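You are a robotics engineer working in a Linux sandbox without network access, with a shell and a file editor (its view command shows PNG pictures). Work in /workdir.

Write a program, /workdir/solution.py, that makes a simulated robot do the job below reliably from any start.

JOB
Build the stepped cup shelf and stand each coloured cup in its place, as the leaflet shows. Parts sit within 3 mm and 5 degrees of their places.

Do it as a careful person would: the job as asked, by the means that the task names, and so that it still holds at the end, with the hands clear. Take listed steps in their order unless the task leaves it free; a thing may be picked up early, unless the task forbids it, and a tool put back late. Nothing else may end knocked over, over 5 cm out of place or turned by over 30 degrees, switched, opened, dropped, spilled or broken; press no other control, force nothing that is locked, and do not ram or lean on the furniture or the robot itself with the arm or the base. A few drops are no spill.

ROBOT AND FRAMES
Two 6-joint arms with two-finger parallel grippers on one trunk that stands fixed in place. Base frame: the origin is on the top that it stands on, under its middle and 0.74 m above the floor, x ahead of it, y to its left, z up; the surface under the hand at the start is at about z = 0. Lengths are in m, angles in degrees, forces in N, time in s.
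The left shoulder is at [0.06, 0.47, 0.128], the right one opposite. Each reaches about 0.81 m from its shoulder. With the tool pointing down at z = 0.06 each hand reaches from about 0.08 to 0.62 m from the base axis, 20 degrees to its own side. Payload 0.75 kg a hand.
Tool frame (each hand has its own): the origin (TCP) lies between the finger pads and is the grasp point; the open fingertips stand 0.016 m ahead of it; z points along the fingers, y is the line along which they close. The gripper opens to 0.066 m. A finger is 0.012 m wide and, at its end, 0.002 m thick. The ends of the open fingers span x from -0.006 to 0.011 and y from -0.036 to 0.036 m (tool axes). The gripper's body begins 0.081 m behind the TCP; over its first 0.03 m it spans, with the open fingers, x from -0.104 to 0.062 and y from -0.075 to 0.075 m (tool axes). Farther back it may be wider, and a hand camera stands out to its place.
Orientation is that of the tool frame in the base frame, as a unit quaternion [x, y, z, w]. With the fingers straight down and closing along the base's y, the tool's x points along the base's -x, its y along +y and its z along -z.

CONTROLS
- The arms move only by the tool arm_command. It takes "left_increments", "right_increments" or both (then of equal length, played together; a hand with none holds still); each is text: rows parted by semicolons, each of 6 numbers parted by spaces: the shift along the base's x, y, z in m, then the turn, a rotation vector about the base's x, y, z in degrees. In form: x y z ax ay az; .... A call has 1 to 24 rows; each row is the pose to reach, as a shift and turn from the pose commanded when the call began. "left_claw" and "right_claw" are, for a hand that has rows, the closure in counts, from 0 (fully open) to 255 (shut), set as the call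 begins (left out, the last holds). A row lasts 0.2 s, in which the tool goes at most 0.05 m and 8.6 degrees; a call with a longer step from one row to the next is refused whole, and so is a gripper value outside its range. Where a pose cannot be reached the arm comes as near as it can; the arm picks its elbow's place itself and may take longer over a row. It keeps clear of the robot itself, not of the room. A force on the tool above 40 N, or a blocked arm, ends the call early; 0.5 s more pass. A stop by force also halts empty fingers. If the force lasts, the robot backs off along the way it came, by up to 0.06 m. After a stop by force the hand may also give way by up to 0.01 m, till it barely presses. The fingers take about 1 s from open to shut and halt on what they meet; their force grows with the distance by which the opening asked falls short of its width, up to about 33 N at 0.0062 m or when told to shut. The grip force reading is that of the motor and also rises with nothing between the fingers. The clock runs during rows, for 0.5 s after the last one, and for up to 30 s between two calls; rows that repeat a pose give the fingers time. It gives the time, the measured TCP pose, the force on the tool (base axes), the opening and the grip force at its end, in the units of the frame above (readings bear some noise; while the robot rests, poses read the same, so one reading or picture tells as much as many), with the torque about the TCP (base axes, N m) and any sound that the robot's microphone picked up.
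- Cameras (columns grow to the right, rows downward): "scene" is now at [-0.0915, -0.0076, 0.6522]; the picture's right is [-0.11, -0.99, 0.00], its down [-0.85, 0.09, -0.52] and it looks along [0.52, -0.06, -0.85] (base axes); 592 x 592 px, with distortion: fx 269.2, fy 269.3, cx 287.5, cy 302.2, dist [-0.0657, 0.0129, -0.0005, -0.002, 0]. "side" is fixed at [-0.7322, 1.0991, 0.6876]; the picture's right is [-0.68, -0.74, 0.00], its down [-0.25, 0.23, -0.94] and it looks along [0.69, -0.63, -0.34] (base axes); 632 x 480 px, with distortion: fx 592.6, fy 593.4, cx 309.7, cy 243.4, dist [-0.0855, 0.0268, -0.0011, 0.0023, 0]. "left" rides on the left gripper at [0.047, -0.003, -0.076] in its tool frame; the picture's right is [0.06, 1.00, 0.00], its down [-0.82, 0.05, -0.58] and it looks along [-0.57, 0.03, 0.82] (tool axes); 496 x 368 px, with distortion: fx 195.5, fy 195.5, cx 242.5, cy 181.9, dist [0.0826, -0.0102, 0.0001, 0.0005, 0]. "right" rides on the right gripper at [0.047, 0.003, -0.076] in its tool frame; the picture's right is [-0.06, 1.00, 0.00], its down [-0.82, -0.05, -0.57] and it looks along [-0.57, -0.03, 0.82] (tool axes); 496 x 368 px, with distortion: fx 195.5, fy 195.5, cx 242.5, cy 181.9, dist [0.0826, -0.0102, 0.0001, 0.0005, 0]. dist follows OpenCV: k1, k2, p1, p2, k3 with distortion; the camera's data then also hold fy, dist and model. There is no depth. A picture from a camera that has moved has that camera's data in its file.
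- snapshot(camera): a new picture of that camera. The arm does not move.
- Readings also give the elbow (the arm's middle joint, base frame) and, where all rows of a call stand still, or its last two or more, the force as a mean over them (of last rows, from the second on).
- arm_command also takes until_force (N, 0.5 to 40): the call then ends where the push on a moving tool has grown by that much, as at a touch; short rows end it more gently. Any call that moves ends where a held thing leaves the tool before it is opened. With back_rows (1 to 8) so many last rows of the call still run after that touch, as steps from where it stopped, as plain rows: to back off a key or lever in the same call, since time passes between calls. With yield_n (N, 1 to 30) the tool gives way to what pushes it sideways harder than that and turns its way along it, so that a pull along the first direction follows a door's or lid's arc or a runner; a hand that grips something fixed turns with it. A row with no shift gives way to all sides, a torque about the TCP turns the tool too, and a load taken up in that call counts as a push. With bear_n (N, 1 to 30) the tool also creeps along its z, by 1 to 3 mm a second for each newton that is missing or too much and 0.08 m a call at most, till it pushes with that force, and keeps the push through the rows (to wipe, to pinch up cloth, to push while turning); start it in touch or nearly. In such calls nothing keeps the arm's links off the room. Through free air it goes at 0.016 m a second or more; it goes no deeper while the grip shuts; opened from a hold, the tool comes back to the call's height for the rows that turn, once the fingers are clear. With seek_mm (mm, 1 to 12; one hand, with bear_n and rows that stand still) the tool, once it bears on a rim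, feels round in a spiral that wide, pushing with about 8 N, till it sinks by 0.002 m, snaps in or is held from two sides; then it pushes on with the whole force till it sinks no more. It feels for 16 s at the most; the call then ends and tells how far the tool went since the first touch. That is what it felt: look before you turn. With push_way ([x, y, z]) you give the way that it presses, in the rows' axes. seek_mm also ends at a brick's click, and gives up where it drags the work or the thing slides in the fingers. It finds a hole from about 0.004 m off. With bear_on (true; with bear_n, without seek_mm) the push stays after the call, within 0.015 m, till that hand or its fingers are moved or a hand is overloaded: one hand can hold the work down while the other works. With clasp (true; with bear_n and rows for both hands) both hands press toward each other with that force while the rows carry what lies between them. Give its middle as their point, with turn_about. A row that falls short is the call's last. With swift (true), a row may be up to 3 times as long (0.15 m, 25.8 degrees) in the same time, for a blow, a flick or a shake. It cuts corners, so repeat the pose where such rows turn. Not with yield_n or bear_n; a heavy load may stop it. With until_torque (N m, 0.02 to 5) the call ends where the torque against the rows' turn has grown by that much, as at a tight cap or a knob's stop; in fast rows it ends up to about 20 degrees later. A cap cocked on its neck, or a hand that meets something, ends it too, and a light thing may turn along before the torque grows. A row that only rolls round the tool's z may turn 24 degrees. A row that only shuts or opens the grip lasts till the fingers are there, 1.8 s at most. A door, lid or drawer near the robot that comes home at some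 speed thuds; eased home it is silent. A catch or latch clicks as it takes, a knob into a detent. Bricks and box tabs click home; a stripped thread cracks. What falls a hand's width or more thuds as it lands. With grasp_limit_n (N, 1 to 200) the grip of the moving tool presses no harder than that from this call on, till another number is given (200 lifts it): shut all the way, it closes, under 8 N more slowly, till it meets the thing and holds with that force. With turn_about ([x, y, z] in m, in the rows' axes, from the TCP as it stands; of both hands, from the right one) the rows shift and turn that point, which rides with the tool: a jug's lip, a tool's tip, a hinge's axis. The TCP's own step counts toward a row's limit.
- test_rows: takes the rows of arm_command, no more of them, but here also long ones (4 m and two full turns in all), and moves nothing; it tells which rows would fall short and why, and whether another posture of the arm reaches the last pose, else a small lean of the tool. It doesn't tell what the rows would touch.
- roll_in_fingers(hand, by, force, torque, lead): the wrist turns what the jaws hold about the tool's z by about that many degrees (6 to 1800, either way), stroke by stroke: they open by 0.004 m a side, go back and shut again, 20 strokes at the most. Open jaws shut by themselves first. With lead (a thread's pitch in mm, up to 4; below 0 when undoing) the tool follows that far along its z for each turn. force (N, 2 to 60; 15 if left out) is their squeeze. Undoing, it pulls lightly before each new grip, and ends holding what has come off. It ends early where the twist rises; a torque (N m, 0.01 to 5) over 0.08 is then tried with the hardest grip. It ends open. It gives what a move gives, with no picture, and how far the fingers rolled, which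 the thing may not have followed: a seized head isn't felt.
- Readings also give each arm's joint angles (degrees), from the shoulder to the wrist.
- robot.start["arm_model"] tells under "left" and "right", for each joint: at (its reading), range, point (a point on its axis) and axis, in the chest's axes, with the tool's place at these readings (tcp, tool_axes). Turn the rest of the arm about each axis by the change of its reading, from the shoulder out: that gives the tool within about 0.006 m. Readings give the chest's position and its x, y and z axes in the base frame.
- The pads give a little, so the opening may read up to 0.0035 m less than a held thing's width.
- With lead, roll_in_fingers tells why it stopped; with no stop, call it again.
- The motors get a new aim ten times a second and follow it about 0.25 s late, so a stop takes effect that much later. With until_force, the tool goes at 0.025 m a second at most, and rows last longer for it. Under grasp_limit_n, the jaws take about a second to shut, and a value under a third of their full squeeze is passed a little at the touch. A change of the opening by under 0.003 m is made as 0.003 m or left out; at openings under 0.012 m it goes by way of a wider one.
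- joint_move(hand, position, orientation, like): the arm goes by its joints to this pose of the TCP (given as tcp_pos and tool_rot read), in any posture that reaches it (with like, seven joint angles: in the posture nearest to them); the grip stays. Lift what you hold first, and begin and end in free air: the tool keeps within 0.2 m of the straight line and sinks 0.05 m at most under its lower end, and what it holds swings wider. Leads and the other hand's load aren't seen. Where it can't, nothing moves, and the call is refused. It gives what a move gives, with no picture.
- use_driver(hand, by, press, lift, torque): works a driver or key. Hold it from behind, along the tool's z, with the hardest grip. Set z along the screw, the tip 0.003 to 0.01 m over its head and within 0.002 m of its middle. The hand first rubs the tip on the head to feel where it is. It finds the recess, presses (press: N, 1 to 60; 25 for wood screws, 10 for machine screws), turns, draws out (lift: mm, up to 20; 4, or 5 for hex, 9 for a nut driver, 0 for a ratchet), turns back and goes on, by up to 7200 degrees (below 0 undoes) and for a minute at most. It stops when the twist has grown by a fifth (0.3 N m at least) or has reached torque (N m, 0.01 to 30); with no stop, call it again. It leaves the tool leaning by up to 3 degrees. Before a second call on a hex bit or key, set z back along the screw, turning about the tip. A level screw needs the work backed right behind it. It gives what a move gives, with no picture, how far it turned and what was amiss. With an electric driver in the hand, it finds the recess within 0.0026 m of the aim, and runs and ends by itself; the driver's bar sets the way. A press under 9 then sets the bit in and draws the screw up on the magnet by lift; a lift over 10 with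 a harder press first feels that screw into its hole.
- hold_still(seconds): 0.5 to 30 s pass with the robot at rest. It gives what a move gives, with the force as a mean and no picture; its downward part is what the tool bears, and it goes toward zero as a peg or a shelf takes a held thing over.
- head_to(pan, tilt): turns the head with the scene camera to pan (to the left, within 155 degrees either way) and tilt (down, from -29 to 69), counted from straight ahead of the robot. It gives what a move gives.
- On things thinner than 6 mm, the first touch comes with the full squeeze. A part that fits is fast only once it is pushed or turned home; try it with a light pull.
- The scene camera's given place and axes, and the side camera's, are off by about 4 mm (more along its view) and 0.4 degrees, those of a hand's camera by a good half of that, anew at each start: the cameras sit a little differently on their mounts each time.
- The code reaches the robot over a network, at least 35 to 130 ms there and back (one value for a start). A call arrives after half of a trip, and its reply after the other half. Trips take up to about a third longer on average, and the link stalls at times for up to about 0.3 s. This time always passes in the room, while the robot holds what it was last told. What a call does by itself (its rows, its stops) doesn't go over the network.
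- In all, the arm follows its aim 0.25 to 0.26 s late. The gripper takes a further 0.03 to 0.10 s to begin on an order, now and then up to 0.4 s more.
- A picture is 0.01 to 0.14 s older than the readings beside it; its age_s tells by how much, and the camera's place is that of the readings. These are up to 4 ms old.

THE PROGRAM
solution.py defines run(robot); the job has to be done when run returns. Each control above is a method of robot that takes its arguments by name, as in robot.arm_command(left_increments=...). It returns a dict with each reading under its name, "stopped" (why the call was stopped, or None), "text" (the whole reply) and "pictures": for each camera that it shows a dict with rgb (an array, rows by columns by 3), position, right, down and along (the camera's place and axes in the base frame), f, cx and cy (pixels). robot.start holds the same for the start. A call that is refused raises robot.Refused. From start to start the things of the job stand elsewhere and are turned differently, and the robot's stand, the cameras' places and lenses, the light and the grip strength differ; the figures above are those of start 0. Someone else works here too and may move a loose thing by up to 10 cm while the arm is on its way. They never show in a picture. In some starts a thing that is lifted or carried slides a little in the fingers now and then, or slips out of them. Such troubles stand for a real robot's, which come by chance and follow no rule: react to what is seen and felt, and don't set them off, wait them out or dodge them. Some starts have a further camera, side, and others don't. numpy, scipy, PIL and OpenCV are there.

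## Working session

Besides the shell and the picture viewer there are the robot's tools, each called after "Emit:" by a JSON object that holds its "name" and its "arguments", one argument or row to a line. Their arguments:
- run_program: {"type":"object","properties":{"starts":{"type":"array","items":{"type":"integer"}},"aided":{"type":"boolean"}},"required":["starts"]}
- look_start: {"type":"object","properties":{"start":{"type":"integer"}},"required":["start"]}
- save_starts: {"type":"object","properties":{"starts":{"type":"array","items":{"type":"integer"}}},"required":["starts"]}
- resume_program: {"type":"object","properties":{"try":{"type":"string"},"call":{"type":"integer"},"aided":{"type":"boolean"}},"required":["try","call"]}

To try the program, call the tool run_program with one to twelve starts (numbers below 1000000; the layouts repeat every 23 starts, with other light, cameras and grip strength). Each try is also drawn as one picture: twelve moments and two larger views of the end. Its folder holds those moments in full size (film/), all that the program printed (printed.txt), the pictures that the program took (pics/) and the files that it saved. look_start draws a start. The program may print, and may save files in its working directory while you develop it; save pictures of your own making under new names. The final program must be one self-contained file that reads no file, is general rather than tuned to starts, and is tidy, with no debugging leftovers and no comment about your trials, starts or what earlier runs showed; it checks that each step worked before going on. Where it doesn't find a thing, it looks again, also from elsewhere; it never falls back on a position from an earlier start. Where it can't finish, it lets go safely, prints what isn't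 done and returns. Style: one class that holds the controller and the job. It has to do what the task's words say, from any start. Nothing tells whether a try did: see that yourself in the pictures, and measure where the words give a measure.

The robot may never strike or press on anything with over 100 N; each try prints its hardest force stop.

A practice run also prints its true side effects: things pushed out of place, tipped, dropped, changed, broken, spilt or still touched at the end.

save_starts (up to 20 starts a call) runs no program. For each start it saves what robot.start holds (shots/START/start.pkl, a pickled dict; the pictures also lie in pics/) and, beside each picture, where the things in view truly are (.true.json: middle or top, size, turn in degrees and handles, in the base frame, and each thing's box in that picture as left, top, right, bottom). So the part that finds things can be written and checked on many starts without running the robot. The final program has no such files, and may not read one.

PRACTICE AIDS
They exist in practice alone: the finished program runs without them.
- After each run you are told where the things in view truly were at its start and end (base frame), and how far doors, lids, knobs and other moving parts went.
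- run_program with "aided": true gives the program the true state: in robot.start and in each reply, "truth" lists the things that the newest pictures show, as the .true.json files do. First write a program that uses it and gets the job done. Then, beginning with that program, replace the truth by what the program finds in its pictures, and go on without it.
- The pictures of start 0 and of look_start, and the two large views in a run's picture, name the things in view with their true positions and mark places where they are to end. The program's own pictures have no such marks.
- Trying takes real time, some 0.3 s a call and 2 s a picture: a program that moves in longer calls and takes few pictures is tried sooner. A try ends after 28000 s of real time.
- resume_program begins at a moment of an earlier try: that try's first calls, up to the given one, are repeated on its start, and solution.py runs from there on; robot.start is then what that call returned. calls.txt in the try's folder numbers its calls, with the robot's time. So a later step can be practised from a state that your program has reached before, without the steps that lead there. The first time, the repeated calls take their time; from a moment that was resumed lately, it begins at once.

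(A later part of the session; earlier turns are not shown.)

```bash
cd /workdir && cat src/d_survey.py src/e_arm.py
```

```text
    # ------------------------------------------------------------------ finding things

    def without(self, *parts):
        return [other for other in self.parts if all(other is not part for part in parts)]

    def those(self, *states):
        return [part for part in self.parts if part.state in states]

    def on_map(self, view, layer, level):
        """A layer of the picture as seen from above, for things at this height."""
        cells = np.c_[MAP_X.ravel(), MAP_Y.ravel(), np.full(MAP_X.size, level)]
        return self.sample(layer, self.project(view, cells).reshape(*MAP_X.shape, 2))

    def unexplained(self, view, parts):
        """The pixels in which none of these parts shows."""
        mask = view.free.copy()
        for part in parts:
            for piece in self.shapes[part.kind].pieces:
                self.cover(view, mask, moved(part.pose, piece))
        return mask

    def tint(self, view, material):
        """How much each pixel differs from the table toward the material, from 0 to 1."""
        middle = (self.on_map(view, view.free, 0) > 0) & (np.hypot(MAP_X - 250, MAP_Y / 2) < 260)
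        table = np.median(self.on_map(view, view.image, 0)[middle], 0)
        (mix, excess), light = TINTS[material], view.image.sum(2)
        tint = np.clip((view.image @ np.float32(mix) / (light + 30) - table @ mix / (table.sum() + 30)) / excess, 0, 1)
        return tint * np.clip(4 * light / table.sum() - 1.4, 0, 1) if material == "white" else tint

    def search(self, view, group, turns):
        """The likeliest shifts and turns on the table for a group of parts, given as it would rest at the origin."""
        level, eye = group[0].pose[2, 3], view.eye[:3, 3]
        like = np.where(self.unexplained(view, self.parts), self.tint(view, self.shapes[group[0].kind].material), 0.25)
        evidence = np.float32(self.on_map(view, like - 0.25, level) - 0.25) * self.table
        size = max(self.shapes[part.kind].radius + norm(part.pose[:2, 3]) for part in group)
        half = int(size / CELL) + 10

        def template(near, turn):
            inside = np.zeros((2 * half + 1,) * 2, np.float32)
            for part in group:
                for piece in self.shapes[part.kind].pieces:
                    sight = moved(pose(*near, rz=turn) @ part.pose, piece) - eye
                    flat = (eye[:2] + sight[:, :2] * (level - eye[2]) / sight[:, 2:] - near) / CELL + half
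                    cv2.fillConvexPoly(inside, cv2.convexHull(flat[:, ::-1].round().astype(np.int32)), 1)
            around = cv2.dilate(inside, np.ones((7, 7))) - inside
            return inside / inside.sum() - 0.7 * around / around.sum()

        def best_turns(near):
            """For every cell the best score and its turn, with the parts seen as they would be at this spot."""
            scores = np.array([cv2.filter2D(evidence, -1, template(near, turn), borderType=cv2.BORDER_CONSTANT)
                               for turn in turns])
            return (scores.max(0) + 0.15) * self.table, np.take(turns, scores.argmax(0))

        rough, found = best_turns(eye[:2] + (0.6 * eye[2], 0))[0], []
        while len(found) < 4 and rough.max() > max([0.1] + [0.6 * score for score, _ in found]):
            near = MAP_X.flat[rough.argmax()], MAP_Y.flat[rough.argmax()]
            nearby = np.hypot(MAP_X - near[0], MAP_Y - near[1]) < max(35, 0.7 * size)
            rough[nearby] = 0
            scores, turned = best_turns(near)
            cell = (scores * nearby).argmax()
            found.append((scores.flat[cell], pose(MAP_X.flat[cell], MAP_Y.flat[cell], rz=turned.flat[cell])))
        return found

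    def orient(self, view, part):
        """Turns the model end for end if its slots match better so."""
        def slots(turn):
            edge = self.refit(view, [Record(kind=part.kind, pose=part.pose @ pose(rz=turn))], (1, 1, 1, 0.3, 0.3, 0.3), [part]).edge
            return 0 if edge is None else edge.votes[edge.dark].sum() - 0.3 * edge.weight[edge.dark].sum()

        self.note2 = slots(0), slots(180)
        if part.kind in ("plinth", "long", "medium") and slots(180) > slots(0):
            part.pose = part.pose @ pose(rz=180)

    def locate(self, view, group):
        """Looks anywhere on the table for a group of parts, and adds it to the known ones if it is there."""
        kind = group[0].kind
        turns = (0,) if kind in CUPS else range(-30, 31, 4) if kind == "leaflet" else range(0, 180, 4)
        doubt = (5, 5, 6, 4, 4, 3) if kind in BOARDS else (15, 15, 6, 0.4, 2, 6) if kind == "leaflet" else (5, 5, 3, 0.4, 0.4, 3)
        found = []
        for score, place in self.search(view, group, turns):
            result = self.refit(view, [Record(kind=part.kind, pose=place @ part.pose) for part in group], doubt)
            found.append((score + result.match, score, result))
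        self.note = [(round(float(s), 2), round(float(r.match), 2)) for _, s, r in sorted(found, key=lambda f: -f[0])]
        _, score, result = max(found, key=lambda entry: entry[0], default=(0, 0, None))
        if score < 0.2 or result.match < 0.15:
            return False
        for part, place in zip(group, result.places):
            part.pose = place
        self.parts += group
        self.orient(view, group[0])
        return True

    def find_table(self, view):
        """Finds the table's far and right edges, beyond which walls may stand."""
        red, green, blue = np.moveaxis(self.on_map(view, view.image / (view.image.sum(2)[..., None] + 30), 0), 2, 0)
        bare = np.uint8((green - blue > 0.085) & (red + blue < 2 * green - 0.04))
        _, labels, stats, _ = cv2.connectedComponentsWithStats(cv2.morphologyEx(bare, cv2.MORPH_OPEN, np.ones((9, 9))))
        top = labels == 1 + stats[1:, cv2.CC_STAT_AREA].argmax()
        sides = ConvexHull(np.c_[MAP_X[top], MAP_Y[top]]).equations
        self.walls = sides[sides[:, 0] - sides[:, 1] > 0.5]
        self.table = (np.stack([MAP_X, MAP_Y], 2) @ self.walls[:, :2].T + self.walls[:, 2]).max(2) < 0

    def find_clutter(self, view):
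        """Maps what else lies on the table, and where it is known to be bare."""
        light = np.log(self.on_map(view, view.image.sum(2), 0) + 30)
        marks = np.abs(light - cv2.GaussianBlur(light, (0, 0), 2)) > 0.075

        def shown(parts):
            return cv2.erode(self.on_map(view, self.unexplained(view, parts), 0), np.ones((9, 9))) > 0

        self.clutter = marks & shown(self.parts)
        # A board may lie on battens, which then stick out from under it.
        _, heaps = cv2.connectedComponents(np.uint8(~shown([part for part in self.parts if part.kind in BOARDS])))
        propped = np.isin(heaps, heaps[cv2.dilate(np.uint8(self.clutter), np.ones((5, 5))) > 0]) & (heaps > 0)
        self.bare = self.table & ~self.clutter & ~propped & shown(self.those("fixed", "racked"))

    def scene_view(self):
        for arm in self.arms:
            self.park(arm)
        return self.mask_arms(self.make_view(self.robot.snapshot(camera="scene")["pictures"]["scene"]))

    def mask_arms(self, view):
        for arm in self.arms:
            joints = [frame[:3, 3] for frame in self.frames(arm, arm.joints)]
            for start, end in zip(joints[1:], joints[2:]):
                self.cover(view, view.free, np.vstack([point + grid(*[(-30, 30)] * 3) for point in (start, end)]))
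        return view

    def overviews(self):
        """Pictures of the table: from the head, then from the hands at several places."""
        yield self.scene_view()
        for x, y in ((330, 300), (330, -300), (300, 100), (300, -100), (100, 250), (100, -250), (380, 450), (380, -450)):
            arm = self.arms[y < 0]
            self.travel(arm, pose(x, y, 310, rz=np.degrees(np.arctan2(y - arm.shoulder[1, 3], x - 60))) @ pose(ry=155))
            yield self.look(arm)

    def survey(self):
        """Finds the leaflet and all parts, the largest first."""
        def group(kind, state, places):
            return [Record(kind=kind, state=state, pose=pose(*place), step=None) for place in places]

        wanted = [group("leaflet", "fixed", [(0, 0, 0)]), [self.plinth], group("long", "loose", [(0, 0, 12)]),
                  group("upright", "racked", grid((-75, -25, 25, 75), (-44, 44), (44,))),
                  *(group(kind, "loose", [(0, 0, 12)]) for kind in ("medium", "short")),
                  *(group(kind, "loose", [(0, 0, 15.5)]) for kind in (*CUPS, "white"))]
        self.robot.head_to(pan=-8, tilt=55)
        first = None
        for view in self.overviews():
            if first is None:
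                first = view
                self.find_table(view)
            wanted = [parts for parts in wanted if not self.locate(view, parts)]
            if all(parts[0].kind == "leaflet" for parts in wanted):
                break
        else:
            raise RuntimeError("cannot find: " + ", ".join(parts[0].kind for parts in wanted))
        rack = self.those("racked")[0].pose @ pose(75, 44, -36)
        self.parts.append(Record(kind="rack", state="fixed", pose=rack, step=None))
        self.find_clutter(first)
        self.plinth.pose = pose(*self.plinth.pose[:2, 3], 12, rz=heading(self.plinth.pose))

    # ------------------------------------------------------------------ the arms

    def make_arm(self, name, side):
        arm = Record(name=name, shoulder=pose(60, 470 * side, 128), offsets=np.zeros(12), bias=np.zeros(6),
                     shifts=[], held=None, grip=None, adrift=False)
        self.heed(arm, self.robot.start)
        arm.mount = inv(self.frames(arm, arm.joints)[-1]) @ self.make_view(self.robot.start["pictures"][name]).eye
        arm.command = self.frames(arm, arm.joints - self.sag(arm, arm.joints))[-1]
        return arm

    @staticmethod
    def frames(arm, joints):
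        frames = [arm.shoulder]
        for (link, axis), angle in zip(LINKS, joints):
            frames.append(frames[-1] @ pose(*link, *np.eye(3)[axis] * angle))
        return frames[1:]

    @staticmethod
    def inverse(arm, tool):
        """The joint angles for a pose; out of reach, the elbow's angle leaves its range."""
        wrist = tool[:3, 3] - LINKS[5][0][2] * tool[:3, 2] - arm.shoulder[:3, 3]
        (ahead, _, rise), lower = LINKS[2][0], LINKS[3][0][2] + LINKS[4][0][2]
        upper, skew = np.hypot(ahead, rise), np.arctan2(ahead, rise)
        bend = np.arccos(np.clip((wrist @ wrist - upper ** 2 - lower ** 2) / (2 * upper * lower), -1, 1))
        lean = np.arctan2(norm(wrist[:2]), wrist[2]) - np.arctan2(lower * np.sin(bend), upper + lower * np.cos(bend))
        waist, shoulder, elbow = np.degrees([np.arctan2(wrist[1], wrist[0]), lean - skew, bend + skew])
        rest = (pose(rz=waist) @ pose(ry=shoulder + elbow)).T @ tool
        return np.r_[waist, shoulder, elbow, np.degrees([np.arctan2(rest[1, 2], rest[0, 2]),
                                                         np.arccos(np.clip(rest[2, 2], -1, 1)),
                                                         np.arctan2(rest[2, 1], -rest[2, 0])])]

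    def sag(self, arm, joints):
        """How far the soft joints give under the arm's weight."""
        frames = self.frames(arm, joints)
        moment = 0.4 * np.cross(frames[5][:3, 2], (0, 0, -1))
        upper, lower = np.sin(np.radians([joints[1] + 11, joints[1] + joints[2]]))
        return np.array([0, 1.2 * upper + 0.6 * lower, 0.5 * lower, moment @ frames[3][:3, 2], moment @ frames[4][:3, 1], 0])

    def tool(self, arm, offsets=None):
        """Where the tool truly is, as far as the pictures have told."""
        offsets = arm.offsets if offsets is None else offsets
        return self.frames(arm, arm.joints + offsets[:6])[-1] @ pose(*offsets[6:])

    def solve(self, arm, tool):
        """What the joints read when the tool truly has this pose."""
        return self.inverse(arm, tool @ pose(*-arm.offsets[6:])) - arm.offsets[:6]

    def heed(self, arm, reply):
        read = pose(*np.multiply(reply[arm.name + "_tcp_pos"], 1000))
        read[:3, :3] = Rotation.from_quat(reply[arm.name + "_tool_rot"]).as_matrix()
        arm.joints, arm.width = self.inverse(arm, read), reply[arm.name + "_width"] * 1000
        if arm.held:
            arm.held.pose = self.tool(arm) @ arm.grip

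    def send(self, arm, poses, **options):
        """Commands the poses, one to a row."""
        for first in range(0, len(poses), 24):
            batch = poses[first:first + 24]
            rows = [np.r_[(aim - arm.command)[:3, 3] / 1000, numbers(aim @ inv(arm.command))[3:]] for aim in batch]
            text = "; ".join(" ".join(f"{number:.5f}" for number in row) for row in rows)
            reply = self.robot.arm_command(**{arm.name + "_increments": text}, **options)
            self.heed(arm, reply)
            arm.command = batch[-1]
            if reply["stopped"]:
                arm.command, arm.adrift = self.frames(arm, arm.joints - self.sag(arm, arm.joints) + arm.bias)[-1], True
                raise RuntimeError(f"the {arm.name} arm was stopped: {reply['stopped']}")

    def drive(self, arm, path):
        """Runs the arm through joint readings, commanding as much more as weight and friction take."""
        poses, push = [arm.command], np.zeros(6)
        for before, joints in zip([arm.joints, *path], path):
            push = np.clip(push + 4 * (joints - before), -FRICTION, FRICTION)
            aim = self.frames(arm, joints - self.sag(arm, joints) + arm.bias + push)[-1]
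            poses += between(poses[-1], aim, 45, 8)
        self.send(arm, poses[1:])

    def follow(self, arm, stops, step=15):
        """Moves the tool on straight lines through the poses."""
        stops = [self.tool(arm), *stops]
        self.drive(arm, [self.solve(arm, tool) for a, b in zip(stops, stops[1:]) for tool in between(a, b, step, 4)])

    def miss(self, arm, target):
        """How far what the hand holds, or else the fingertips, are from where the target pose puts them."""
        points = moved(arm.grip, self.shapes[arm.held.kind].points) if arm.held else grid((0,), (-30, 30), (16,))
        error = moved(self.tool(arm), points) - moved(target, points)
        return norm(error[:, :2], axis=1).max(), error[:, 2].mean()

    def settle(self, arm, target, tolerance):
        """Moves through free air to the pose, and again while the readings are too far off."""
        for _ in range(5):
            self.follow(arm, [target])
            arm.bias = np.clip(arm.bias + 0.3 * (self.solve(arm, target) - arm.joints), -1, 1)
            aside, above = self.miss(arm, target)
            if aside < tolerance and abs(above) < 2:
                return

    def claw(self, arm, opening, force=200):
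        self.send(arm, [arm.command], grasp_limit_n=force, **{arm.name + "_claw": round(255 * (1 - opening / OPENING))})

    # ------------------------------------------------------------------ keeping clear

    def obstacles(self, parts):
        """The planes of all the parts' solids, the table and the walls, and where each solid's planes begin."""
        solids = [planes @ inv(part.pose) for part in parts for planes in self.shapes[part.kind].solids]
        solids += [np.array([[-x, -y, 0, 10 - offset]]) for x, y, offset in self.walls] + [np.array([[0, 0, 1, 20]])]
        return np.vstack(solids), np.cumsum([0] + [len(planes) for planes in solids[:-1]])

    @staticmethod
    def gaps(points, obstacles):
        """How far the points stay from each solid."""
        planes, starts = obstacles
        return np.maximum.reduceat(planes[:, :3] @ points.T + planes[:, 3:], starts).min(1)

    def hand_points(self, opening, kind=None, grip=None):
        """Points all over the gripper and what it holds, in the tool's frame."""
        fingers = [grid((low, high), side * (opening / 2 + np.array([0, thick])), (z,))
                   for low, high, thick, z in FINGER_BODY for side in (1, -1)]
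        load = [moved(grip, self.shapes[kind].points[::14])] if kind else []
        return np.vstack([*fingers, *load, GRIPPER_BODY])

    def clearance(self, arm, joints, points, obstacles):
        frames = self.frames(arm, joints + arm.offsets[:6])
        return self.gaps(np.vstack([moved(frames[5], points), moved(frames[3], FOREARM)]), obstacles).min()

    def slack(self, joints):
        return min((joints - JOINT_RANGE[0]).min(), (JOINT_RANGE[1] - joints).min())

    def ease(self, arm, tool, points, obstacles, lifts=(0, HOVER)):
        """How well the tool can take a pose and rise from it: 1 with room to spare, below 0 not at all."""
        postures = [self.solve(arm, pose(z=lift) @ tool) for lift in lifts]
        ease = min(1, *(self.slack(joints) / 15 for joints in postures))
        if ease > 0:
            ease = min(ease, *((self.clearance(arm, joints, points, obstacles) - 2) / 15 for joints in postures))
        return ease

    def raised(self, arm, tool, height):
        """The joints for the pose lifted to a height, and drawn toward the shoulder as far as that takes."""
        tool = pose(z=max(height - tool[2, 3], 0)) @ tool
        inward = (arm.shoulder - tool)[:2, 3]
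        for _ in range(40):
            if self.solve(arm, tool)[2] > JOINT_RANGE[0, 2]:
                break
            tool = pose(*inward * 0.015) @ tool
        return self.solve(arm, tool)

    def travel(self, arm, target, lowest=100):
        """Brings the tool to a pose, over the height at which it keeps clearest of everything."""
        if arm.adrift:
            self.take_bearings(arm)
        if target[1, 3] != PARKING[1] * np.sign(arm.shoulder[1, 3]):
            self.park(self.arms[arm is self.arms[0]])
        points = self.hand_points(arm.width, arm.held and arm.held.kind, arm.grip)
        obstacles, start, ways = self.obstacles(self.without(arm.held)), self.tool(arm), []
        for height in range(lowest, 400, 35):
            stops = [arm.joints, self.raised(arm, start, height), self.raised(arm, target, height), self.solve(arm, target)]
            path = [joints for a, b in zip(stops, stops[1:])
                    for joints in np.linspace(a, b, 2 + int(norm((b - a) / (3, 3, 3.3, 5, 5, 5))))[1:]]
            path = path[:-1] + [(path[-2] + path[-1]) / 2, path[-1]]
            room = np.array([self.clearance(arm, joints, points, obstacles) for joints in path])
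            ways.append(((np.maximum(25 - room, 0) ** 3).sum() / 100 + len(path), room.min(), path))
            if room.min() > 25:
                break
        _, self.note3, path = min(ways, key=lambda way: way[0])
        self.drive(arm, path)

    def take_bearings(self, arm):
        """After a stop the commanded pose is not known; a move by the joints sets it."""
        aim = pose(z=10) @ arm.command
        self.heed(arm, self.robot.joint_move(hand=arm.name, position=list(aim[:3, 3] / 1000),
                                             orientation=list(Rotation.from_matrix(aim[:3, :3]).as_quat())))
        arm.command, arm.adrift = aim, False

    def park(self, arm):
        """Takes the arm out of the other's way and out of the head camera's view."""
        parked = pose(PARKING[0], PARKING[1] * np.sign(arm.shoulder[1, 3]), PARKING[2], ry=180)
        if norm((self.tool(arm) - parked)[:3, 3]) > 30:
            self.travel(arm, parked, 100 if self.table is not None else 300)

    # ------------------------------------------------------------------ the hand cameras

    def hand_view(self, arm):
        """A picture from the hand, with the fingers masked; the first ones tell how the camera sits."""
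        view = self.make_view(self.robot.snapshot(camera=arm.name)["pictures"][arm.name])
        arm.joints = self.inverse(arm, view.eye @ inv(arm.mount))
        tool = self.tool(arm)
        if arm.width > OPENING - 0.5 and len(arm.shifts) < 3:
            view.eye = tool @ arm.mount
            result = self.refit(view, [Record(kind="fingers", pose=tool)], (2.5, 2.5, 2.5, 0, 0, 0), frame=tool)
            if result.match > 0.45:
                arm.shifts.append(numbers(inv(result.places[0]) @ tool)[:3])
        view.eye = tool @ pose(*np.median(arm.shifts or [(0, 0, 0)], 0)) @ arm.mount
        for piece, side in product(FINGER_SHADE, (1, -1)):
            self.cover(view, view.free, moved(tool, np.add(piece, (0, arm.width / 2, 0)) * (1, side, 1)))
        return view

    def register(self, arm, view):
        """Sets the camera's pose by the shelf, and learns the arm's offsets from that as a Kalman filter does."""
        shelf, tool, own = self.those("built"), self.tool(arm), np.arange(12) + 12 * (arm is self.arms[1])
        by_arm, by_shelf = np.zeros((2, 6, 27))
        by_arm[:, own] = np.transpose([numbers(inv(self.tool(arm, arm.offsets + change)) @ tool) for change in np.eye(12)])
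        by_shelf[[0, 1, 5], [24, 25, 26]] = 1
        fits = []
        for stray, rarity in ((0.1, 0), (5, 10)):
            drift = np.r_[np.zeros(24), stray, stray, stray / 3]
            drift[own] = ARM_DRIFT
            root = np.linalg.cholesky(self.covariance + np.diag(drift ** 2))
            result = self.fit(view, shelf, [(tool, by_arm @ root), (pose(*self.plinth.pose[:3, 3]), by_shelf @ root)])
            if result.count < 40:
                return None
            fits.append((result.score - rarity, root, result))
        _, root, result = max(fits, key=lambda entry: entry[0])
        if result.match < 0.25:
            return False
        camera = inv(tool) @ view.eye
        self.covariance = root @ result.spread @ root.T
        for each, change in zip(self.arms, (root @ result.state)[:24].reshape(2, 12)):
            each.offsets += change
        for part in shelf:
            part.pose = result.motions[1] @ part.pose
        view.eye = self.tool(arm) @ camera
        return True

    def look(self, arm, *focus):
        """Takes a picture from the hand and brings what is held, the shelf and the loose things nearby up to date."""
        view = self.hand_view(arm)
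        if arm.held:
            tool = self.tool(arm)
            arm.held.pose = tool @ arm.grip
            result = self.refit(view, [arm.held], (4, 0.8, 5, 1, 1.5 if arm.held.kind in CUPS else 4, 1), frame=tool @ pose(z=8))
            view.load_seen = result.match > 0.25
            if view.load_seen:
                arm.held.pose, arm.grip = result.places[0], inv(tool) @ result.places[0]
        view.shelf_seen = self.those("built") and norm((self.plinth.pose - view.eye)[:2, 3]) < 380 and self.register(arm, view)
        if arm.held:
            arm.held.pose = self.tool(arm) @ arm.grip
        for group in [self.those("racked"), *([part] for part in self.those("loose"))]:
            if group and min(norm((part.pose - view.eye)[:3, 3]) for part in group) < 330 and not any(group[0] is part for part in focus):
                result = self.refit(view, group, (6, 6, 1.5, 0.7, 0.7, 2))
                if result.count > 25 and result.match > 0.35:
                    for part, place in zip(group, result.places):
                        part.pose = place
        return view
```

```bash
cd /workdir && cat src/f_plan.py src/g_job.py
```

```text
    # ------------------------------------------------------------------ planning

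    @staticmethod
    def seat(step):
        """Where the step's part belongs, in the plinth's frame."""
        kind, x, tier = STEPS[step]
        return pose(x, 0, 12 + TIER * tier + (28 if kind == "upright" else -6 if kind in BOARDS else 15.3))

    @staticmethod
    def grasps(kind):
        """Poses of the tool in a part's frame, closing across its width, each with its lean."""
        height = 2 if kind in CUPS else 4.5 if kind in BOARDS else 8
        leans = range(-30 if kind in BOARDS else 0, 41, 10)
        return [(lean, pose(z=height, rz=roll) @ pose(ry=180 - lean) @ pose(-2.5, 0, -8))
                for lean, roll in product(leans, (0, 180) if kind in ("long", "medium") else (0,))]

    def best_turn(self, arm, kind, place, grasp, obstacles):
        """Of the turns that leave the part as it is, the one that suits the arm best, and its ease."""
        turns = range(0, 360, 15) if kind in CUPS else (0,) if kind in ("long", "medium") else (0, 180)
        points, tools = self.hand_points(OPENING), {turn: place @ pose(rz=turn) @ grasp for turn in turns}
        best = -np.inf, 0
        for slack, turn in sorted(((self.slack(self.solve(arm, tool)), turn) for turn, tool in tools.items()), reverse=True):
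            if min(slack / 15, 1) > best[0]:
                best = max(best, (self.ease(arm, tools[turn], points, obstacles), turn), key=lambda entry: entry[0])
        return best

    def plan(self, part, start, goal, others):
        """The best way to carry a part between two poses among the other parts, or None."""
        obstacles, plans = self.obstacles(others), []
        for arm, (lean, grasp) in product(self.arms, self.grasps(part.kind)):
            taking, turn = self.best_turn(arm, part.kind, start, grasp, obstacles)
            if taking > 0:
                putting, _ = self.best_turn(arm, part.kind, goal, grasp, obstacles)
                plans += [Record(arm=arm, part=part, grasp=grasp, turn=turn, ease=min(taking, putting), lean=lean,
                                 cost=np.exp(-3 * taking) + np.exp(-3 * putting) + 0.003 * abs(lean - 10))] * int(putting > 0)
        return min(plans, key=lambda plan: plan.cost, default=None)

    def plan_later(self, part, start):
        """The way to carry a part to its seat when its turn has come and the shelf has grown."""
        shelf = [Record(kind=STEPS[step][0], pose=self.site @ self.seat(step)) for step in range(part.step)]
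        others = [other for other in self.without(part) if other.state == "fixed"
                  or other.state != "built" and (other.step or len(STEPS) - 4) > part.step]
        return self.plan(part, start, self.site @ self.seat(part.step), [Record(kind="plinth", pose=self.site), *shelf, *others])

    def plan_aside(self, part, reserved):
        """A bare spot from which the part can be built in later, clear of the reserved plinth poses, and the way there."""
        free = cv2.dilate(np.uint8(self.bare | self.clutter), np.ones((7, 7))) & ~self.clutter
        for other in self.without(part) + [Record(kind="plinth", pose=place) for place in reserved]:
            for piece in self.shapes[other.kind].pieces:
                cells = (moved(other.pose, piece)[:, :2] - (MAP_X[0, 0], MAP_Y[0, 0])) / CELL
                cv2.fillConvexPoly(free, cv2.convexHull(cells[:, ::-1].round().astype(np.int32)), 0)
        room = cv2.distanceTransform(np.pad(free, 1), cv2.DIST_L2, 5)[1:-1, 1:-1] * CELL
        half = BOARDS[part.kind][0] / 2 - 20 if part.kind in BOARDS else 0
        spots = grid(range(-20, 460, 20), range(-560, 440, 20), range(0, 360, 15) if half else (0,))
        along = np.c_[np.cos(np.radians(spots[:, 2])), np.sin(np.radians(spots[:, 2]))]
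        axis = spots[:, None, :2] + along[:, None] * np.linspace(-half, half, 9)[:, None]
        margin = self.sample(room, (axis - (MAP_X[0, 0], MAP_Y[0, 0]))[..., ::-1] / CELL).min(1)
        cost = norm(spots[:, :2] - part.pose[:2, 3], axis=1) + 5 * np.maximum(65 - margin, 0)
        cost += 0.5 * norm(spots[:, :2] - self.site[:2, 3], axis=1) + 30 * (1 - along @ part.pose[:2, 0]) * (half > 0)
        cost[margin < (46 if half else 42)] = np.inf
        best = None
        for _ in range(30):
            if np.isinf(cost.min()):
                break
            x, y, turn = spots[cost.argmin()]
            cost[(norm(spots[:, :2] - (x, y), axis=1) < 45) & (along @ along[cost.argmin()] > 0.7)] = np.inf
            spot = pose(x, y, self.shapes[part.kind].height / 2, rz=turn)
            later = self.plan_later(part, spot)
            plan = later and self.plan(part, part.pose, spot, self.without(part))
            if plan and (best is None or plan.cost + later.cost < best[0]):
                best = plan.cost + later.cost, plan, spot
            if plan and later.ease > 0.45:
                break
        return best and best[1:]

    def plan_slide(self):
        """The plinth's ways to where both arms reach, the best first: its poses, and the loose parts in the way."""
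        start, others, ways = self.plinth.pose, self.without(self.plinth), []
        obstacles = [self.obstacles([other]) for other in others]
        footprint = grid(np.linspace(-155, 155, 13), np.linspace(-52, 52, 5), (-4, 10))

        def gaps(points):
            return np.array([self.gaps(points, each)[:len(self.shapes[other.kind].solids)].min()
                             for other, each in zip(others, obstacles)])

        wanted = np.minimum(gaps(moved(start, footprint)) - 2, 14)
        for x, side, powers in product(SITE_X, (1, -1), ((1, 1, 1), *permutations((1, 1, 2.5)), *permutations((1, 2.5, 2.5)))):
            way = np.array([x, 50 + 15 * side, 90 * side]) - (*start[:2, 3], heading(start))
            way[2] = (way[2] + 180) % 360 - 180
            path = [pose(dx, dy) @ start @ pose(rz=turn) for dx, dy, turn in way * np.linspace(0, 1, 13)[:, None] ** powers]
            points = np.vstack([moved(place, footprint) for place in path])
            lack = wanted - gaps(points)
            touched = self.sample(np.uint8(self.clutter), ((points[:, :2] - (MAP_X[0, 0], MAP_Y[0, 0])) / CELL)[None, :, ::-1])
            cost = norm(way[:2]) / 150 + abs(way[2]) / 60 + 0.3 * touched.sum() + 0.1 * np.ptp(powers)
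            cost += sum((1 if other.kind in CUPS else 2.5) if other.state == "loose" else 1 + short
                        for other, short in zip(others, lack) if short > 0)
            ways.append((cost, path, [other for other, short in zip(others, lack) if short > 0 and other.state == "loose"]))
        return [way[1:] for way in sorted(ways, key=lambda way: way[0])]

    def plan_stroke(self, path):
        """The arm and the pinch on one of the plinth's ends with which it follows the path farthest, and how far."""
        obstacles, points, strokes = self.obstacles(self.without(self.plinth)), self.hand_points(20), []
        for arm, end, roll, lean in product(self.arms, (1, -1), (90, -90), (0, 15, -15)):
            pinch = pose(143.25 * end, 0, 5.5, rz=roll) @ pose(ry=180 - lean) @ pose(-3, 0, -16)
            eases, before = [], self.solve(arm, path[0] @ pinch)
            for place in path:
                ease, joints = self.ease(arm, place @ pinch, points, obstacles), self.solve(arm, place @ pinch)
                if ease < 0.15 or np.abs(joints - before).max() > 60:
                    break
                eases, before = eases + [ease], joints
            pulling = (moved(path[-1], (143 * end, 0, 0)) - moved(path[0], (143 * end, 0, 0))) @ path[0][:3, 0] * end > 0
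            if len(eases) > 1:
                strokes.append((len(eases) + min(eases) + 0.7 * pulling - abs(lean) / 15, arm, pinch, len(eases)))
        return strokes and max(strokes, key=lambda stroke: stroke[0])[1:]

    # ------------------------------------------------------------------ handling parts

    def find(self, part, view):
        """Looks for a part that is not where it was: in this picture first, then from elsewhere."""
        self.parts = self.without(part)
        part.state = "loose"
        for view in chain([view], self.overviews()):
            part.pose = pose(z=self.shapes[part.kind].height / 2)
            if self.locate(view, [part]):
                return
        raise RuntimeError(f"the {part.kind} part is nowhere to be seen")

    def inspect(self, arm, part):
        """Measures a part from close by; fails if it is far from where it was believed to be."""
        believed, state = part.pose, part.state
        view = self.look(arm, *[part] * (state == "loose"))
        doubt = (2, 2, 1, 2, 2, 2) if state == "racked" else (7, 7, 5, 4, 4, 3) if part.kind in BOARDS else (7, 7, 3, 1, 1, 0)
        result = self.refit(view, [part], doubt)
        if result.match < 0.3:
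            self.find(part, view)
            raise RuntimeError(f"the {part.kind} part has moved")
        part.pose = result.places[0]
        self.orient(view, part)
        change = numbers(inv(believed) @ part.pose)
        if norm(change[:3]) > 12 or norm(change[3:]) > 6:
            raise RuntimeError(f"the {part.kind} part lies a little elsewhere")

    def pick(self, plan):
        arm, part, grasp = plan.arm, plan.part, plan.grasp
        part.pose = part.pose @ pose(rz=plan.turn)
        self.travel(arm, part.pose @ pose(z=HOVER) @ grasp)
        self.inspect(arm, part)
        self.settle(arm, part.pose @ pose(z=36) @ grasp, 1.3)
        self.follow(arm, [part.pose @ grasp], 12)
        if self.miss(arm, part.pose @ grasp)[1] > 4.5:
            raise RuntimeError(f"a finger came down on something beside the {part.kind} part")
        self.claw(arm, 0, CUP_GRIP if part.kind in CUPS else 200)
        if abs(arm.width - (39 if part.kind in CUPS else 57)) > 4:
            raise RuntimeError(f"the fingers have missed the {part.kind} part")
        tool = self.tool(arm)
        slid = numbers(inv(tool) @ part.pose @ grasp)
        arm.held, arm.grip, part.state = part, pose(slid[0], 0, slid[2], ry=slid[4]) @ inv(grasp), "held"
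        self.follow(arm, [pose(z=HOVER) @ tool], 12)

    def release(self, arm):
        """Opens the hand and lifts it clear."""
        part, arm.held = arm.held, None
        self.claw(arm, OPENING)
        if part:
            part.state = "loose"
        self.follow(arm, [pose(z=HOVER) @ self.tool(arm)], 12)

    def put(self, arm, goal, depth):
        """Sets the held part down, that deep into or onto what takes it; goal() tells its pose."""
        part, obstacles = arm.held, self.obstacles(self.without(arm.held))
        _, turn = self.best_turn(arm, part.kind, goal(), inv(arm.grip), obstacles)

        def tool(lift, aside=0):
            return goal() @ pose(0, aside, lift) @ pose(rz=turn) @ inv(arm.grip)

        # A board hides what lies under it, so the hand looks from beside the shelf.
        points = self.hand_points(OPENING)
        asides = (75, -75) if depth and part.kind in BOARDS else (0,)
        aside = max(asides, key=lambda aside: self.ease(arm, tool(35, aside), points, obstacles, (0,)))
        self.travel(arm, tool(35, aside))
        for attempt in range(5):
            view = self.look(arm)
            if arm.width < 30:
                raise RuntimeError(f"the {part.kind} part has slipped out")
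            if depth and not view.shelf_seen:
                raise RuntimeError("the shelf is not where it was")
            if aside:
                self.follow(arm, [tool(26)])
            self.settle(arm, tool(depth + 4.5), 0.8)
            self.follow(arm, [tool(-2.5 if depth else -1)], 4)
            if depth and self.miss(arm, tool(0))[1] > 4:
                self.follow(arm, [pose(x, y) @ tool(4) for x, y, _ in ring(2 + attempt / 2, 0, 8)] + [tool(-2.5)])
            if self.miss(arm, tool(0))[1] < 4:
                return self.release(arm)
            self.follow(arm, [tool(30), tool(35, aside)])
        raise RuntimeError(f"the {part.kind} part does not go home")

    def put_aside(self, part, reserved):
        """Moves a part to a better spot on the table, and tells whether there was one."""
        found = self.plan_aside(part, reserved)
        if found:
            plan, spot = found
            self.pick(plan)
            self.put(plan.arm, lambda: spot, 0)
        return bool(found)

    def build_in(self, step):
        """Carries the step's part to its seat, and tells whether it is seen to sit there."""
        kind = STEPS[step][0]
        choice = [part for part in self.those("loose", "racked") if part.kind == kind and part.step in (step, None)]
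        choice.sort(key=lambda part: (part.state != "loose", norm((part.pose - self.plinth.pose)[:2, 3])))
        for part in choice:
            plan = self.plan(part, part.pose, self.plinth.pose @ self.seat(step), self.without(part))
            if plan:
                break
        else:
            choice[0].step = step
            if not self.put_aside(choice[0], [self.site]):
                raise RuntimeError(f"neither hand gets at the {kind} part")
            return False
        arm, part.step = plan.arm, step
        if kind in BOARDS:
            seat = self.plinth.pose @ self.seat(step)
            _, turn = self.best_turn(arm, kind, seat, plan.grasp, self.obstacles(self.parts))
            self.travel(arm, seat @ pose(z=35, rz=turn) @ plan.grasp)
            if not self.look(arm).shelf_seen:
                raise RuntimeError("the shelf is not where it was")
        self.pick(plan)
        self.put(arm, lambda: self.plinth.pose @ self.seat(step), 0 if kind in CUPS else 11)
        return self.sits(arm, part)

    def sits(self, arm, part):
        view = self.look(arm, part)
        result = self.refit(view, [part], (2, 2, 2, 1, 1, 0) if part.kind in CUPS else (2, 2, 3, 2, 2, 2))
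        if result.match < 0.3:
            self.find(part, view)
            return False
        part.pose, seat = result.places[0], self.plinth.pose @ self.seat(part.step)
        error = inv(seat) @ part.pose
        self.note5 = error[:3, 3], np.degrees(error[:2, 2]), heading(error)
        if norm(error[:2, 3]) > (1.7 if part.kind in CUPS else 2.5) or abs(error[2, 3]) > 3 or norm(error[:2, 2]) > 0.06:
            return False
        part.pose, part.state = seat, "built"
        return True

    # ------------------------------------------------------------------ the plinth

    def calibrate(self, arm):
        """Looks at the plinth from several sides, which tells how far the arm's readings are off."""
        toward = (self.plinth.pose - arm.shoulder)[:2, 3]
        bearing = np.degrees(np.arctan2(toward[1], toward[0]))
        for height, lean, roll in ((220, 35, 0), (160, 15, 50), (130, 25, -40)):
            tool = pose(*self.plinth.pose[:2, 3], height, rz=bearing) @ pose(-20, ry=180 - lean) @ pose(rz=roll)
            self.travel(arm, self.frames(arm, self.raised(arm, tool, 0) + arm.offsets[:6])[-1], 205)
            view = self.look(arm)
            if not view.shelf_seen:
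                raise RuntimeError("the shelf is not where it was")
        self.orient(view, self.plinth)

    def on_site(self):
        x, y = self.plinth.pose[:2, 3]
        side = self.plinth.pose[1, 0]
        return SITE_X[0] - 20 < x < SITE_X[-1] + 12 and abs(y - 50 - 15 * side) < 22 and abs(side) > 0.985

    def slide_plinth(self):
        """One move toward the place that both arms reach: clears a part out of the way, or pulls at an end."""
        if self.on_site():
            self.site = self.plinth.pose
            return True
        for path, in_the_way in self.plan_slide():
            self.site = path[-1]
            if in_the_way and self.put_aside(in_the_way[0], path):
                return False
            stroke = not in_the_way and self.plan_stroke(path)
            if stroke:
                self.drag(path, *stroke)
                return False
        raise RuntimeError("the plinth cannot be moved within reach of both hands")

    def drag(self, path, arm, pinch, count):
        """Pinches the plinth between its end and the end slot, and draws it along the path."""
        self.travel(arm, pose(z=35) @ self.plinth.pose @ pinch)
        if not self.look(arm).shelf_seen:
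            raise RuntimeError("the shelf is not where it was")
        self.claw(arm, 19.5)
        self.settle(arm, pose(z=13) @ self.plinth.pose @ pinch, 0.9)
        self.follow(arm, [self.plinth.pose @ pinch], 6)
        if self.miss(arm, self.plinth.pose @ pinch)[1] > 3.5:
            raise RuntimeError("the finger has missed the plinth's slot")
        self.claw(arm, 0)
        self.follow(arm, [place @ pinch for place in path[1:count]], 10)
        x, y = (self.tool(arm) @ inv(pinch))[:2, 3]
        self.plinth.pose = pose(x, y, 12, rz=heading(self.tool(arm) @ inv(pinch)))
        self.covariance[24:, 24:] += np.diag((5, 5, 2)) ** 2
        self.claw(arm, 17)
        self.follow(arm, [pose(z=HOVER) @ self.tool(arm)], 8)
        self.claw(arm, OPENING)
        if not self.look(arm).shelf_seen:
            raise RuntimeError("the shelf is not where it was")

    def make_room(self):
        """Moves a part that the grown shelf would keep the hands from; tells whether there is none."""
        for part in self.those("loose"):
            plan = self.plan_later(part, part.pose)
            if not plan or plan.ease < 0.3 and norm((part.pose - self.site)[:2, 3]) < 250:
                if self.put_aside(part, [self.site]):
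                    return False
        return True

    # ------------------------------------------------------------------ the job

    def recover(self):
        for arm in self.arms:
            if arm.held and arm.width > 30:
                raise RuntimeError("still holding")
            if arm.held or self.tool(arm)[2, 3] < 280:
                self.release(arm)

    def persist(self, attempt, *arguments, tries=8):
        """Repeats an attempt till it tells that it is done, and recovers from whatever goes wrong in it."""
        for _ in range(tries):
            try:
                if attempt(*arguments):
                    return
            except RuntimeError:
                self.recover()
        raise RuntimeError("too many tries")

    def assign(self):
        """Gives each cup and board its step; of the white cups the one nearer the shelf goes first."""
        for part in sorted(self.those("loose"), key=lambda part: norm(part.pose[:2, 3] - (SITE_X[1], 50))):
            taken = [other.step for other in self.parts]
            part.step = next(step for step, (kind, _, _) in enumerate(STEPS) if kind == part.kind and step not in taken)

    def build(self):
        if self.table is None:
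            self.survey()
            self.assign()
            for arm in self.arms[::-1]:
                self.calibrate(arm)
        self.persist(self.slide_plinth, tries=20)
        self.persist(self.make_room, tries=12)
        for step in range(len(self.those("built")) - 1, len(STEPS)):
            self.persist(self.build_in, step)
        for arm in self.arms:
            self.park(arm)
```

```bash
cd /workdir && cat src/z_dbg.py mk.py rp.py t20.py lg.sh ed.py; ls runs
```

```text
# ---------------------------------------------------------------- DEBUG
import sys, pickle, time, base64, zlib, traceback
np.set_printoptions(precision=1, suppress=True, linewidth=220)
LOG = open("log.txt", "w")


class Spy:
    def __init__(s, robot, count):
        s.r, s.start, s.Refused, s.n, s.last, s.truth, s.pics, s.calls = robot, robot.start, robot.Refused, count, robot.start, robot.start.get("truth"), 0, []

    def __getattr__(s, name):
        def call(**k):
            try:
                r = getattr(s.r, name)(**k)
            except s.r.Refused as e:
                s.n += 1
                log("REFUSED", name, e)
                raise
            s.n += 1
            s.calls.append((s.n, name, k, {a: b for a, b in r.items() if a not in ("pictures", "text")}))
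            if "left_tcp_pos" in r: s.last = r
            if name == "snapshot": s.truth = r.get("truth"); s.picture = r["pictures"][k["camera"]]
            if r.get("stopped") or "sound" in r: log("STOP", name, r.get("stopped"), r.get("sound"))
            return r
        return call


def log(*a):
    print(f"[{SPY.n} {SPY.last.get('t', 0):.0f}]", *a, file=LOG, flush=True)


class Debug(ShelfBuilder):
    fits = []

    def fit(self, view, parts, blocks, ignored=()):
        r = super().fit(view, parts, blocks, ignored)
        if not hasattr(view, "fits"): view.fits = []
        view.fits.append(r)
        if view is getattr(self, "lastview", None) and r.count and sys._getframe(2).f_code.co_name not in ("slots", "locate"):
            log("   fit", parts[0].kind, len(parts), "m%.2f n%.0f" % (r.match, r.count), "" if r.edge is None else numbers(inv(parts[0].pose) @ r.places[0]))
        return r

    def flush(self):
        view = getattr(self, "lastview", None)
        if view is not None:
            im = cv2.resize((255 * (view.image / 255.) ** 0.7).astype(np.uint8), None, fx=2, fy=2, interpolation=cv2.INTER_CUBIC)
            for f in getattr(view, "fits", []):
                if f.edge is not None:
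                    for p, g in zip(f.edge.pixels, f.edge.votes / f.edge.weight):
                        cv2.circle(im, tuple(((p + 0.5) * 8 - 2).round().astype(int)), 4, (0, 255, 0) if g > 0.25 else (0, 120, 255), -1, cv2.LINE_AA, 2)
            cv2.putText(im, str(view.number), (5, 25), 0, 0.9, (255, 0, 255), 2)
            cv2.imwrite(f"o{view.number:04d}.jpg", im[:, :, ::-1], [cv2.IMWRITE_JPEG_QUALITY, 88])
        self.lastview = None

    def state(self):
        return {k: v for k, v in self.__dict__.items() if k not in ("robot", "shapes", "lastview")}

    def make_view(self, picture):
        self.flush()
        view = super().make_view(picture)
        view.number = SPY.n
        if hasattr(self, "covariance"):
            self.lastview = view
            small = {k: v for k, v in self.state().items() if k not in ("table", "bare", "clutter")}
            pickle.dump((picture, small, SPY.truth), open(f"p{SPY.n:04d}.pkl", "wb"))
        return view

    def look(self, arm, *a, **k):
        view = super().look(arm, *a, **k)
        log("  look", arm.name, "shelf", getattr(view, "shelf_seen", None), "off", arm.offsets, "w%.1f" % arm.width)
        T = [t for t in SPY.truth or [] if "plinth" in t["name"]]
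        if T:
            P = pose(*np.multiply(T[0]["centre"], 1000), rz=T[0]["yaw"])
            if P[:2, 0] @ self.plinth.pose[:2, 0] < 0: P = P @ pose(rz=180)
            log("   plinth true-est", numbers(inv(self.plinth.pose) @ P)[[0, 1, 2, 5]])
        if arm.held and SPY.truth:
            t = min(SPY.truth, key=lambda t: norm(np.multiply(t["centre"], 1000) - arm.held.pose[:3, 3]))
            log("   held true-est", inv(self.plinth.pose)[:3, :3] @ (np.multiply(t["centre"], 1000) - arm.held.pose[:3, 3]), "yaw %.0f/%.1f tilt %s/%.1f" % (t["yaw"], heading(arm.held.pose), t["tilt"], np.degrees(np.arccos(min(1, abs(arm.held.pose[2, 2]))))))
        return view

    def travel(self, arm, target, *a):
        super().travel(arm, target, *a)
        log("  travel", arm.name, target[:3, 3], "room %.0f" % self.note3)

    def settle(self, arm, target, *a):
        n = SPY.n
        super().settle(arm, target, *a)
        log("  settle", SPY.n - n, np.array(self.miss(arm, target)))

    def follow(self, arm, stops, *a):
        super().follow(arm, stops, *a)
        if a: log("  follow", len(stops), "miss", np.array(self.miss(arm, stops[-1])), "F", np.array(SPY.last[arm.name + "_contact_force"]))

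    def claw(self, arm, *a):
        super().claw(arm, *a)
        log("  claw", a, "w%.1f" % arm.width, "f", SPY.last[arm.name + "_grasp_force"])

    def pick(self, plan):
        log("PICK", plan.part.kind, plan.arm.name, "lean", plan.lean, "ease %.2f" % plan.ease, plan.part.pose[:3, 3])
        return super().pick(plan)

    def put(self, arm, *a):
        log("PUT", arm.held.kind)
        return super().put(arm, *a)

    def sits(self, arm, part, *a):
        self.note5 = None
        r = super().sits(arm, part, *a)
        log("SITS", part.kind, r, None if self.note5 is None else np.r_[self.note5[0], self.note5[1]])
        return r

    def persist(self, attempt, *arguments, **k):
        def logged(*a):
            self.flush()
            log("=====", attempt.__name__, *a, "cpu %.0f" % time.process_time())
            pickle.dump((self.state(), attempt.__name__, a), open(f"s{SPY.n:04d}.pkl", "wb"))
            try:
                return attempt(*a)
            except RuntimeError as e:
                log("TROUBLE", e)
                print(f"[{SPY.n}]", attempt.__name__, *a, e)
                raise
        return super().persist(logged, *arguments, **k)


def check(T, b):
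    P = [t for t in T if "plinth" in t["name"]]
    if not P: return
    P = pose(*np.multiply(P[0]["centre"], 1000), rz=P[0]["yaw"])
    if P[:2, 0] @ b.plinth.pose[:2, 0] < 0: P = P @ pose(rz=180)
    seats = np.array([b.seat(i)[:3, 3] for i in range(len(STEPS))])
    def errs(P): return [(t, min((moved(inv(P), np.multiply(t["centre"], 1000)) - s for s in seats), key=norm)) for t in T if "plinth" not in t["name"]]
    P = min((P @ pose(rz=a) for a in np.arange(-.5, .51, .1)), key=lambda P: sum(min(norm(e), 3) ** 2 for t, e in errs(P) if "cup" not in t["name"]))
    log("CHECK", *(f"{t['name'].split()[1][:3]}{e}t{t['tilt']}" for t, e in errs(P)))
    print("worst cup %.1f wood %.1f" % tuple(max([0] + [norm(e) for t, e in errs(P) if ("cup" in t["name"]) == c]) for c in (True, False)), "tilt", max(t["tilt"] for t in T), "built", len(b.those("built")) - 1)


def run(robot):
    global SPY
    SPY = Spy(robot, RESUME[0] if RESUME else 0)
    if RESUME:
        b = Debug.__new__(Debug)
        b.robot, b.shapes = SPY, b.make_shapes()
        state, name, a = pickle.loads(zlib.decompress(base64.b64decode(RESUME[1])))
        b.__dict__.update(state)
    else:
        b = Debug(SPY)
    try:
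        b.build()
    except Exception:
        log(traceback.format_exc()); print("FAILED", traceback.format_exc()[-150:])
    if SPY.truth is not None:
        SPY.snapshot(camera="scene")
        check(SPY.truth, b)
    b.flush()
    log("FINAL", b.plinth.pose[:3, 3], heading(b.plinth.pose))
    log("END cpu %.0f" % time.process_time())
    print("calls", SPY.n, "t", SPY.last.get("t"))
    pickle.dump(SPY.calls, open("calls.pkl", "wb"))
import sys,glob,base64,zlib,re
import dev
src=open('core.py').read()
if sys.argv[1:2]==['final']:
    src+=open('src/z_run.py').read()
else:
    res='None'
    if len(sys.argv)>2:
        d=glob.glob(f'runs/{sys.argv[1]}*')[0]; n=int(sys.argv[2])
        res=repr((n,base64.b64encode(zlib.compress(open(f'{d}/s{n:04d}.pkl','rb').read())).decode()))
    src+=open('src/z_dbg.py').read()+f'\nRESUME = {res}\n'
open('solution.py','w').write(src)
from dev import *
SH=None
def pics(run):
    d=glob.glob(f'runs/{run}*')[0]; return [int(f[-8:-4]) for f in sorted(glob.glob(d+'/p[0-9]*.pkl'))]
def load(run,n):
    """builder in the state just before picture n; returns builder, arm (or None), truth"""
    global SH
    d=glob.glob(f'runs/{run}*')[0]; pic,st,T=pickle.load(open(f'{d}/p{n:04d}.pkl','rb'))
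    B=ShelfBuilder.__new__(ShelfBuilder); SH=SH or B.make_shapes(); B.shapes=SH; B.__dict__.update(st)
    B.robot=Record(snapshot=lambda camera:{'pictures':{camera:pic}}); B.picture=pic
    p=np.array(pic['position'])*1000
    arm=None if pic['rgb'].shape[0]==592 else min(B.arms,key=lambda a:norm((B.frames(a,a.joints)[-1]@a.mount)[:3,3]-p))
    return B,arm,T
def truepose(T,name,near=None):
    c=[t for t in T or [] if name in t['name']]
    if not c: return None
    t=min(c,key=lambda t:0 if near is None else norm(np.array(t['centre'])*1000-near))
    return pose(*np.array(t['centre'])*1000,rz=t['yaw'])
import pickle,sys,glob,numpy as np
from dev import *
d=glob.glob(f'runs/{sys.argv[1]}*')[0]; a,b=int(sys.argv[2]),int(sys.argv[3]); name=sys.argv[4]; h=sys.argv[5]
for n,nm,k,r in pickle.load(open(d+'/calls.pkl','rb')):
    if a<=n<=b and nm=='arm_command':
        T=r.get('truth') or []; P=[t for t in T if 'plinth' in t['name']]; c=[t for t in T if name in t['name']]; tcp=np.array(r[h+'_tcp_pos'])*1000
        s=''
        if P and c:
            P=P[0]; t=min(c,key=lambda t:norm(np.array(t['centre'])*1000-tcp)); s=f"{(inv(pose(*np.array(P['centre'])*1000,rz=P['yaw']))@pose(*np.array(t['centre'])*1000))[:3,3].round(1)} y{t['yaw']} t{t['tilt']} P{P['centre'][:2]}{P['yaw']}"
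        print(n,len(k.get(h+'_increments','').split(';')),tcp.round(1),r[h+'_contact_force'],s,r['stopped'] or '')
#!/bin/bash
# lg.sh run from to [pattern to drop]
d=$(ls -d runs/$1* | head -1)
awk -v a=$2 -v b=$3 '{n=substr($1,2)+0; if(n>=a&&n<=b)print}' $d/log.txt | grep -v " n0 $" | grep -Ev "${4:-zzzz}" | sed -E 's/^\[([0-9]+) [0-9]+\]/\1/; s/ +/ /g; s/\[ /[/g; s/ \]/]/g; s/-0\.( |\])/0\1/g; s/\.( |\])/\1/g' | cut -c1-150
def sub(f,a,b,c=1):
    s=open('/workdir/src/'+f).read(); assert a in s,(f,a); open('/workdir/src/'+f,'w').write(s.replace(a,b) if c==0 else s.replace(a,b,c))
def swap(f,start,end,new):
    s=open('/workdir/src/'+f).read(); i=s.index(start); j=len(s) if end is None else s.index(end,i+1); open('/workdir/src/'+f,'w').write(s[:i]+new+s[j:])
003_start10
004_start0
005_start18
006_start18
007_start0
007_start19
007_start6
008_start0
009_start0
010_start0
010_start6
011_start0
011_start1
011_start10
011_start11
011_start2
011_start3
011_start4
011_start5
011_start6
011_start7
011_start8
011_start9
012_start12
012_start13
012_start14
012_start15
012_start16
012_start17
012_start18
012_start19
012_start20
012_start21
012_start22
013_start0
014_start0
014_start1
014_start2
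014_start3
014_start4
014_start5
014_start6
014_start7
```

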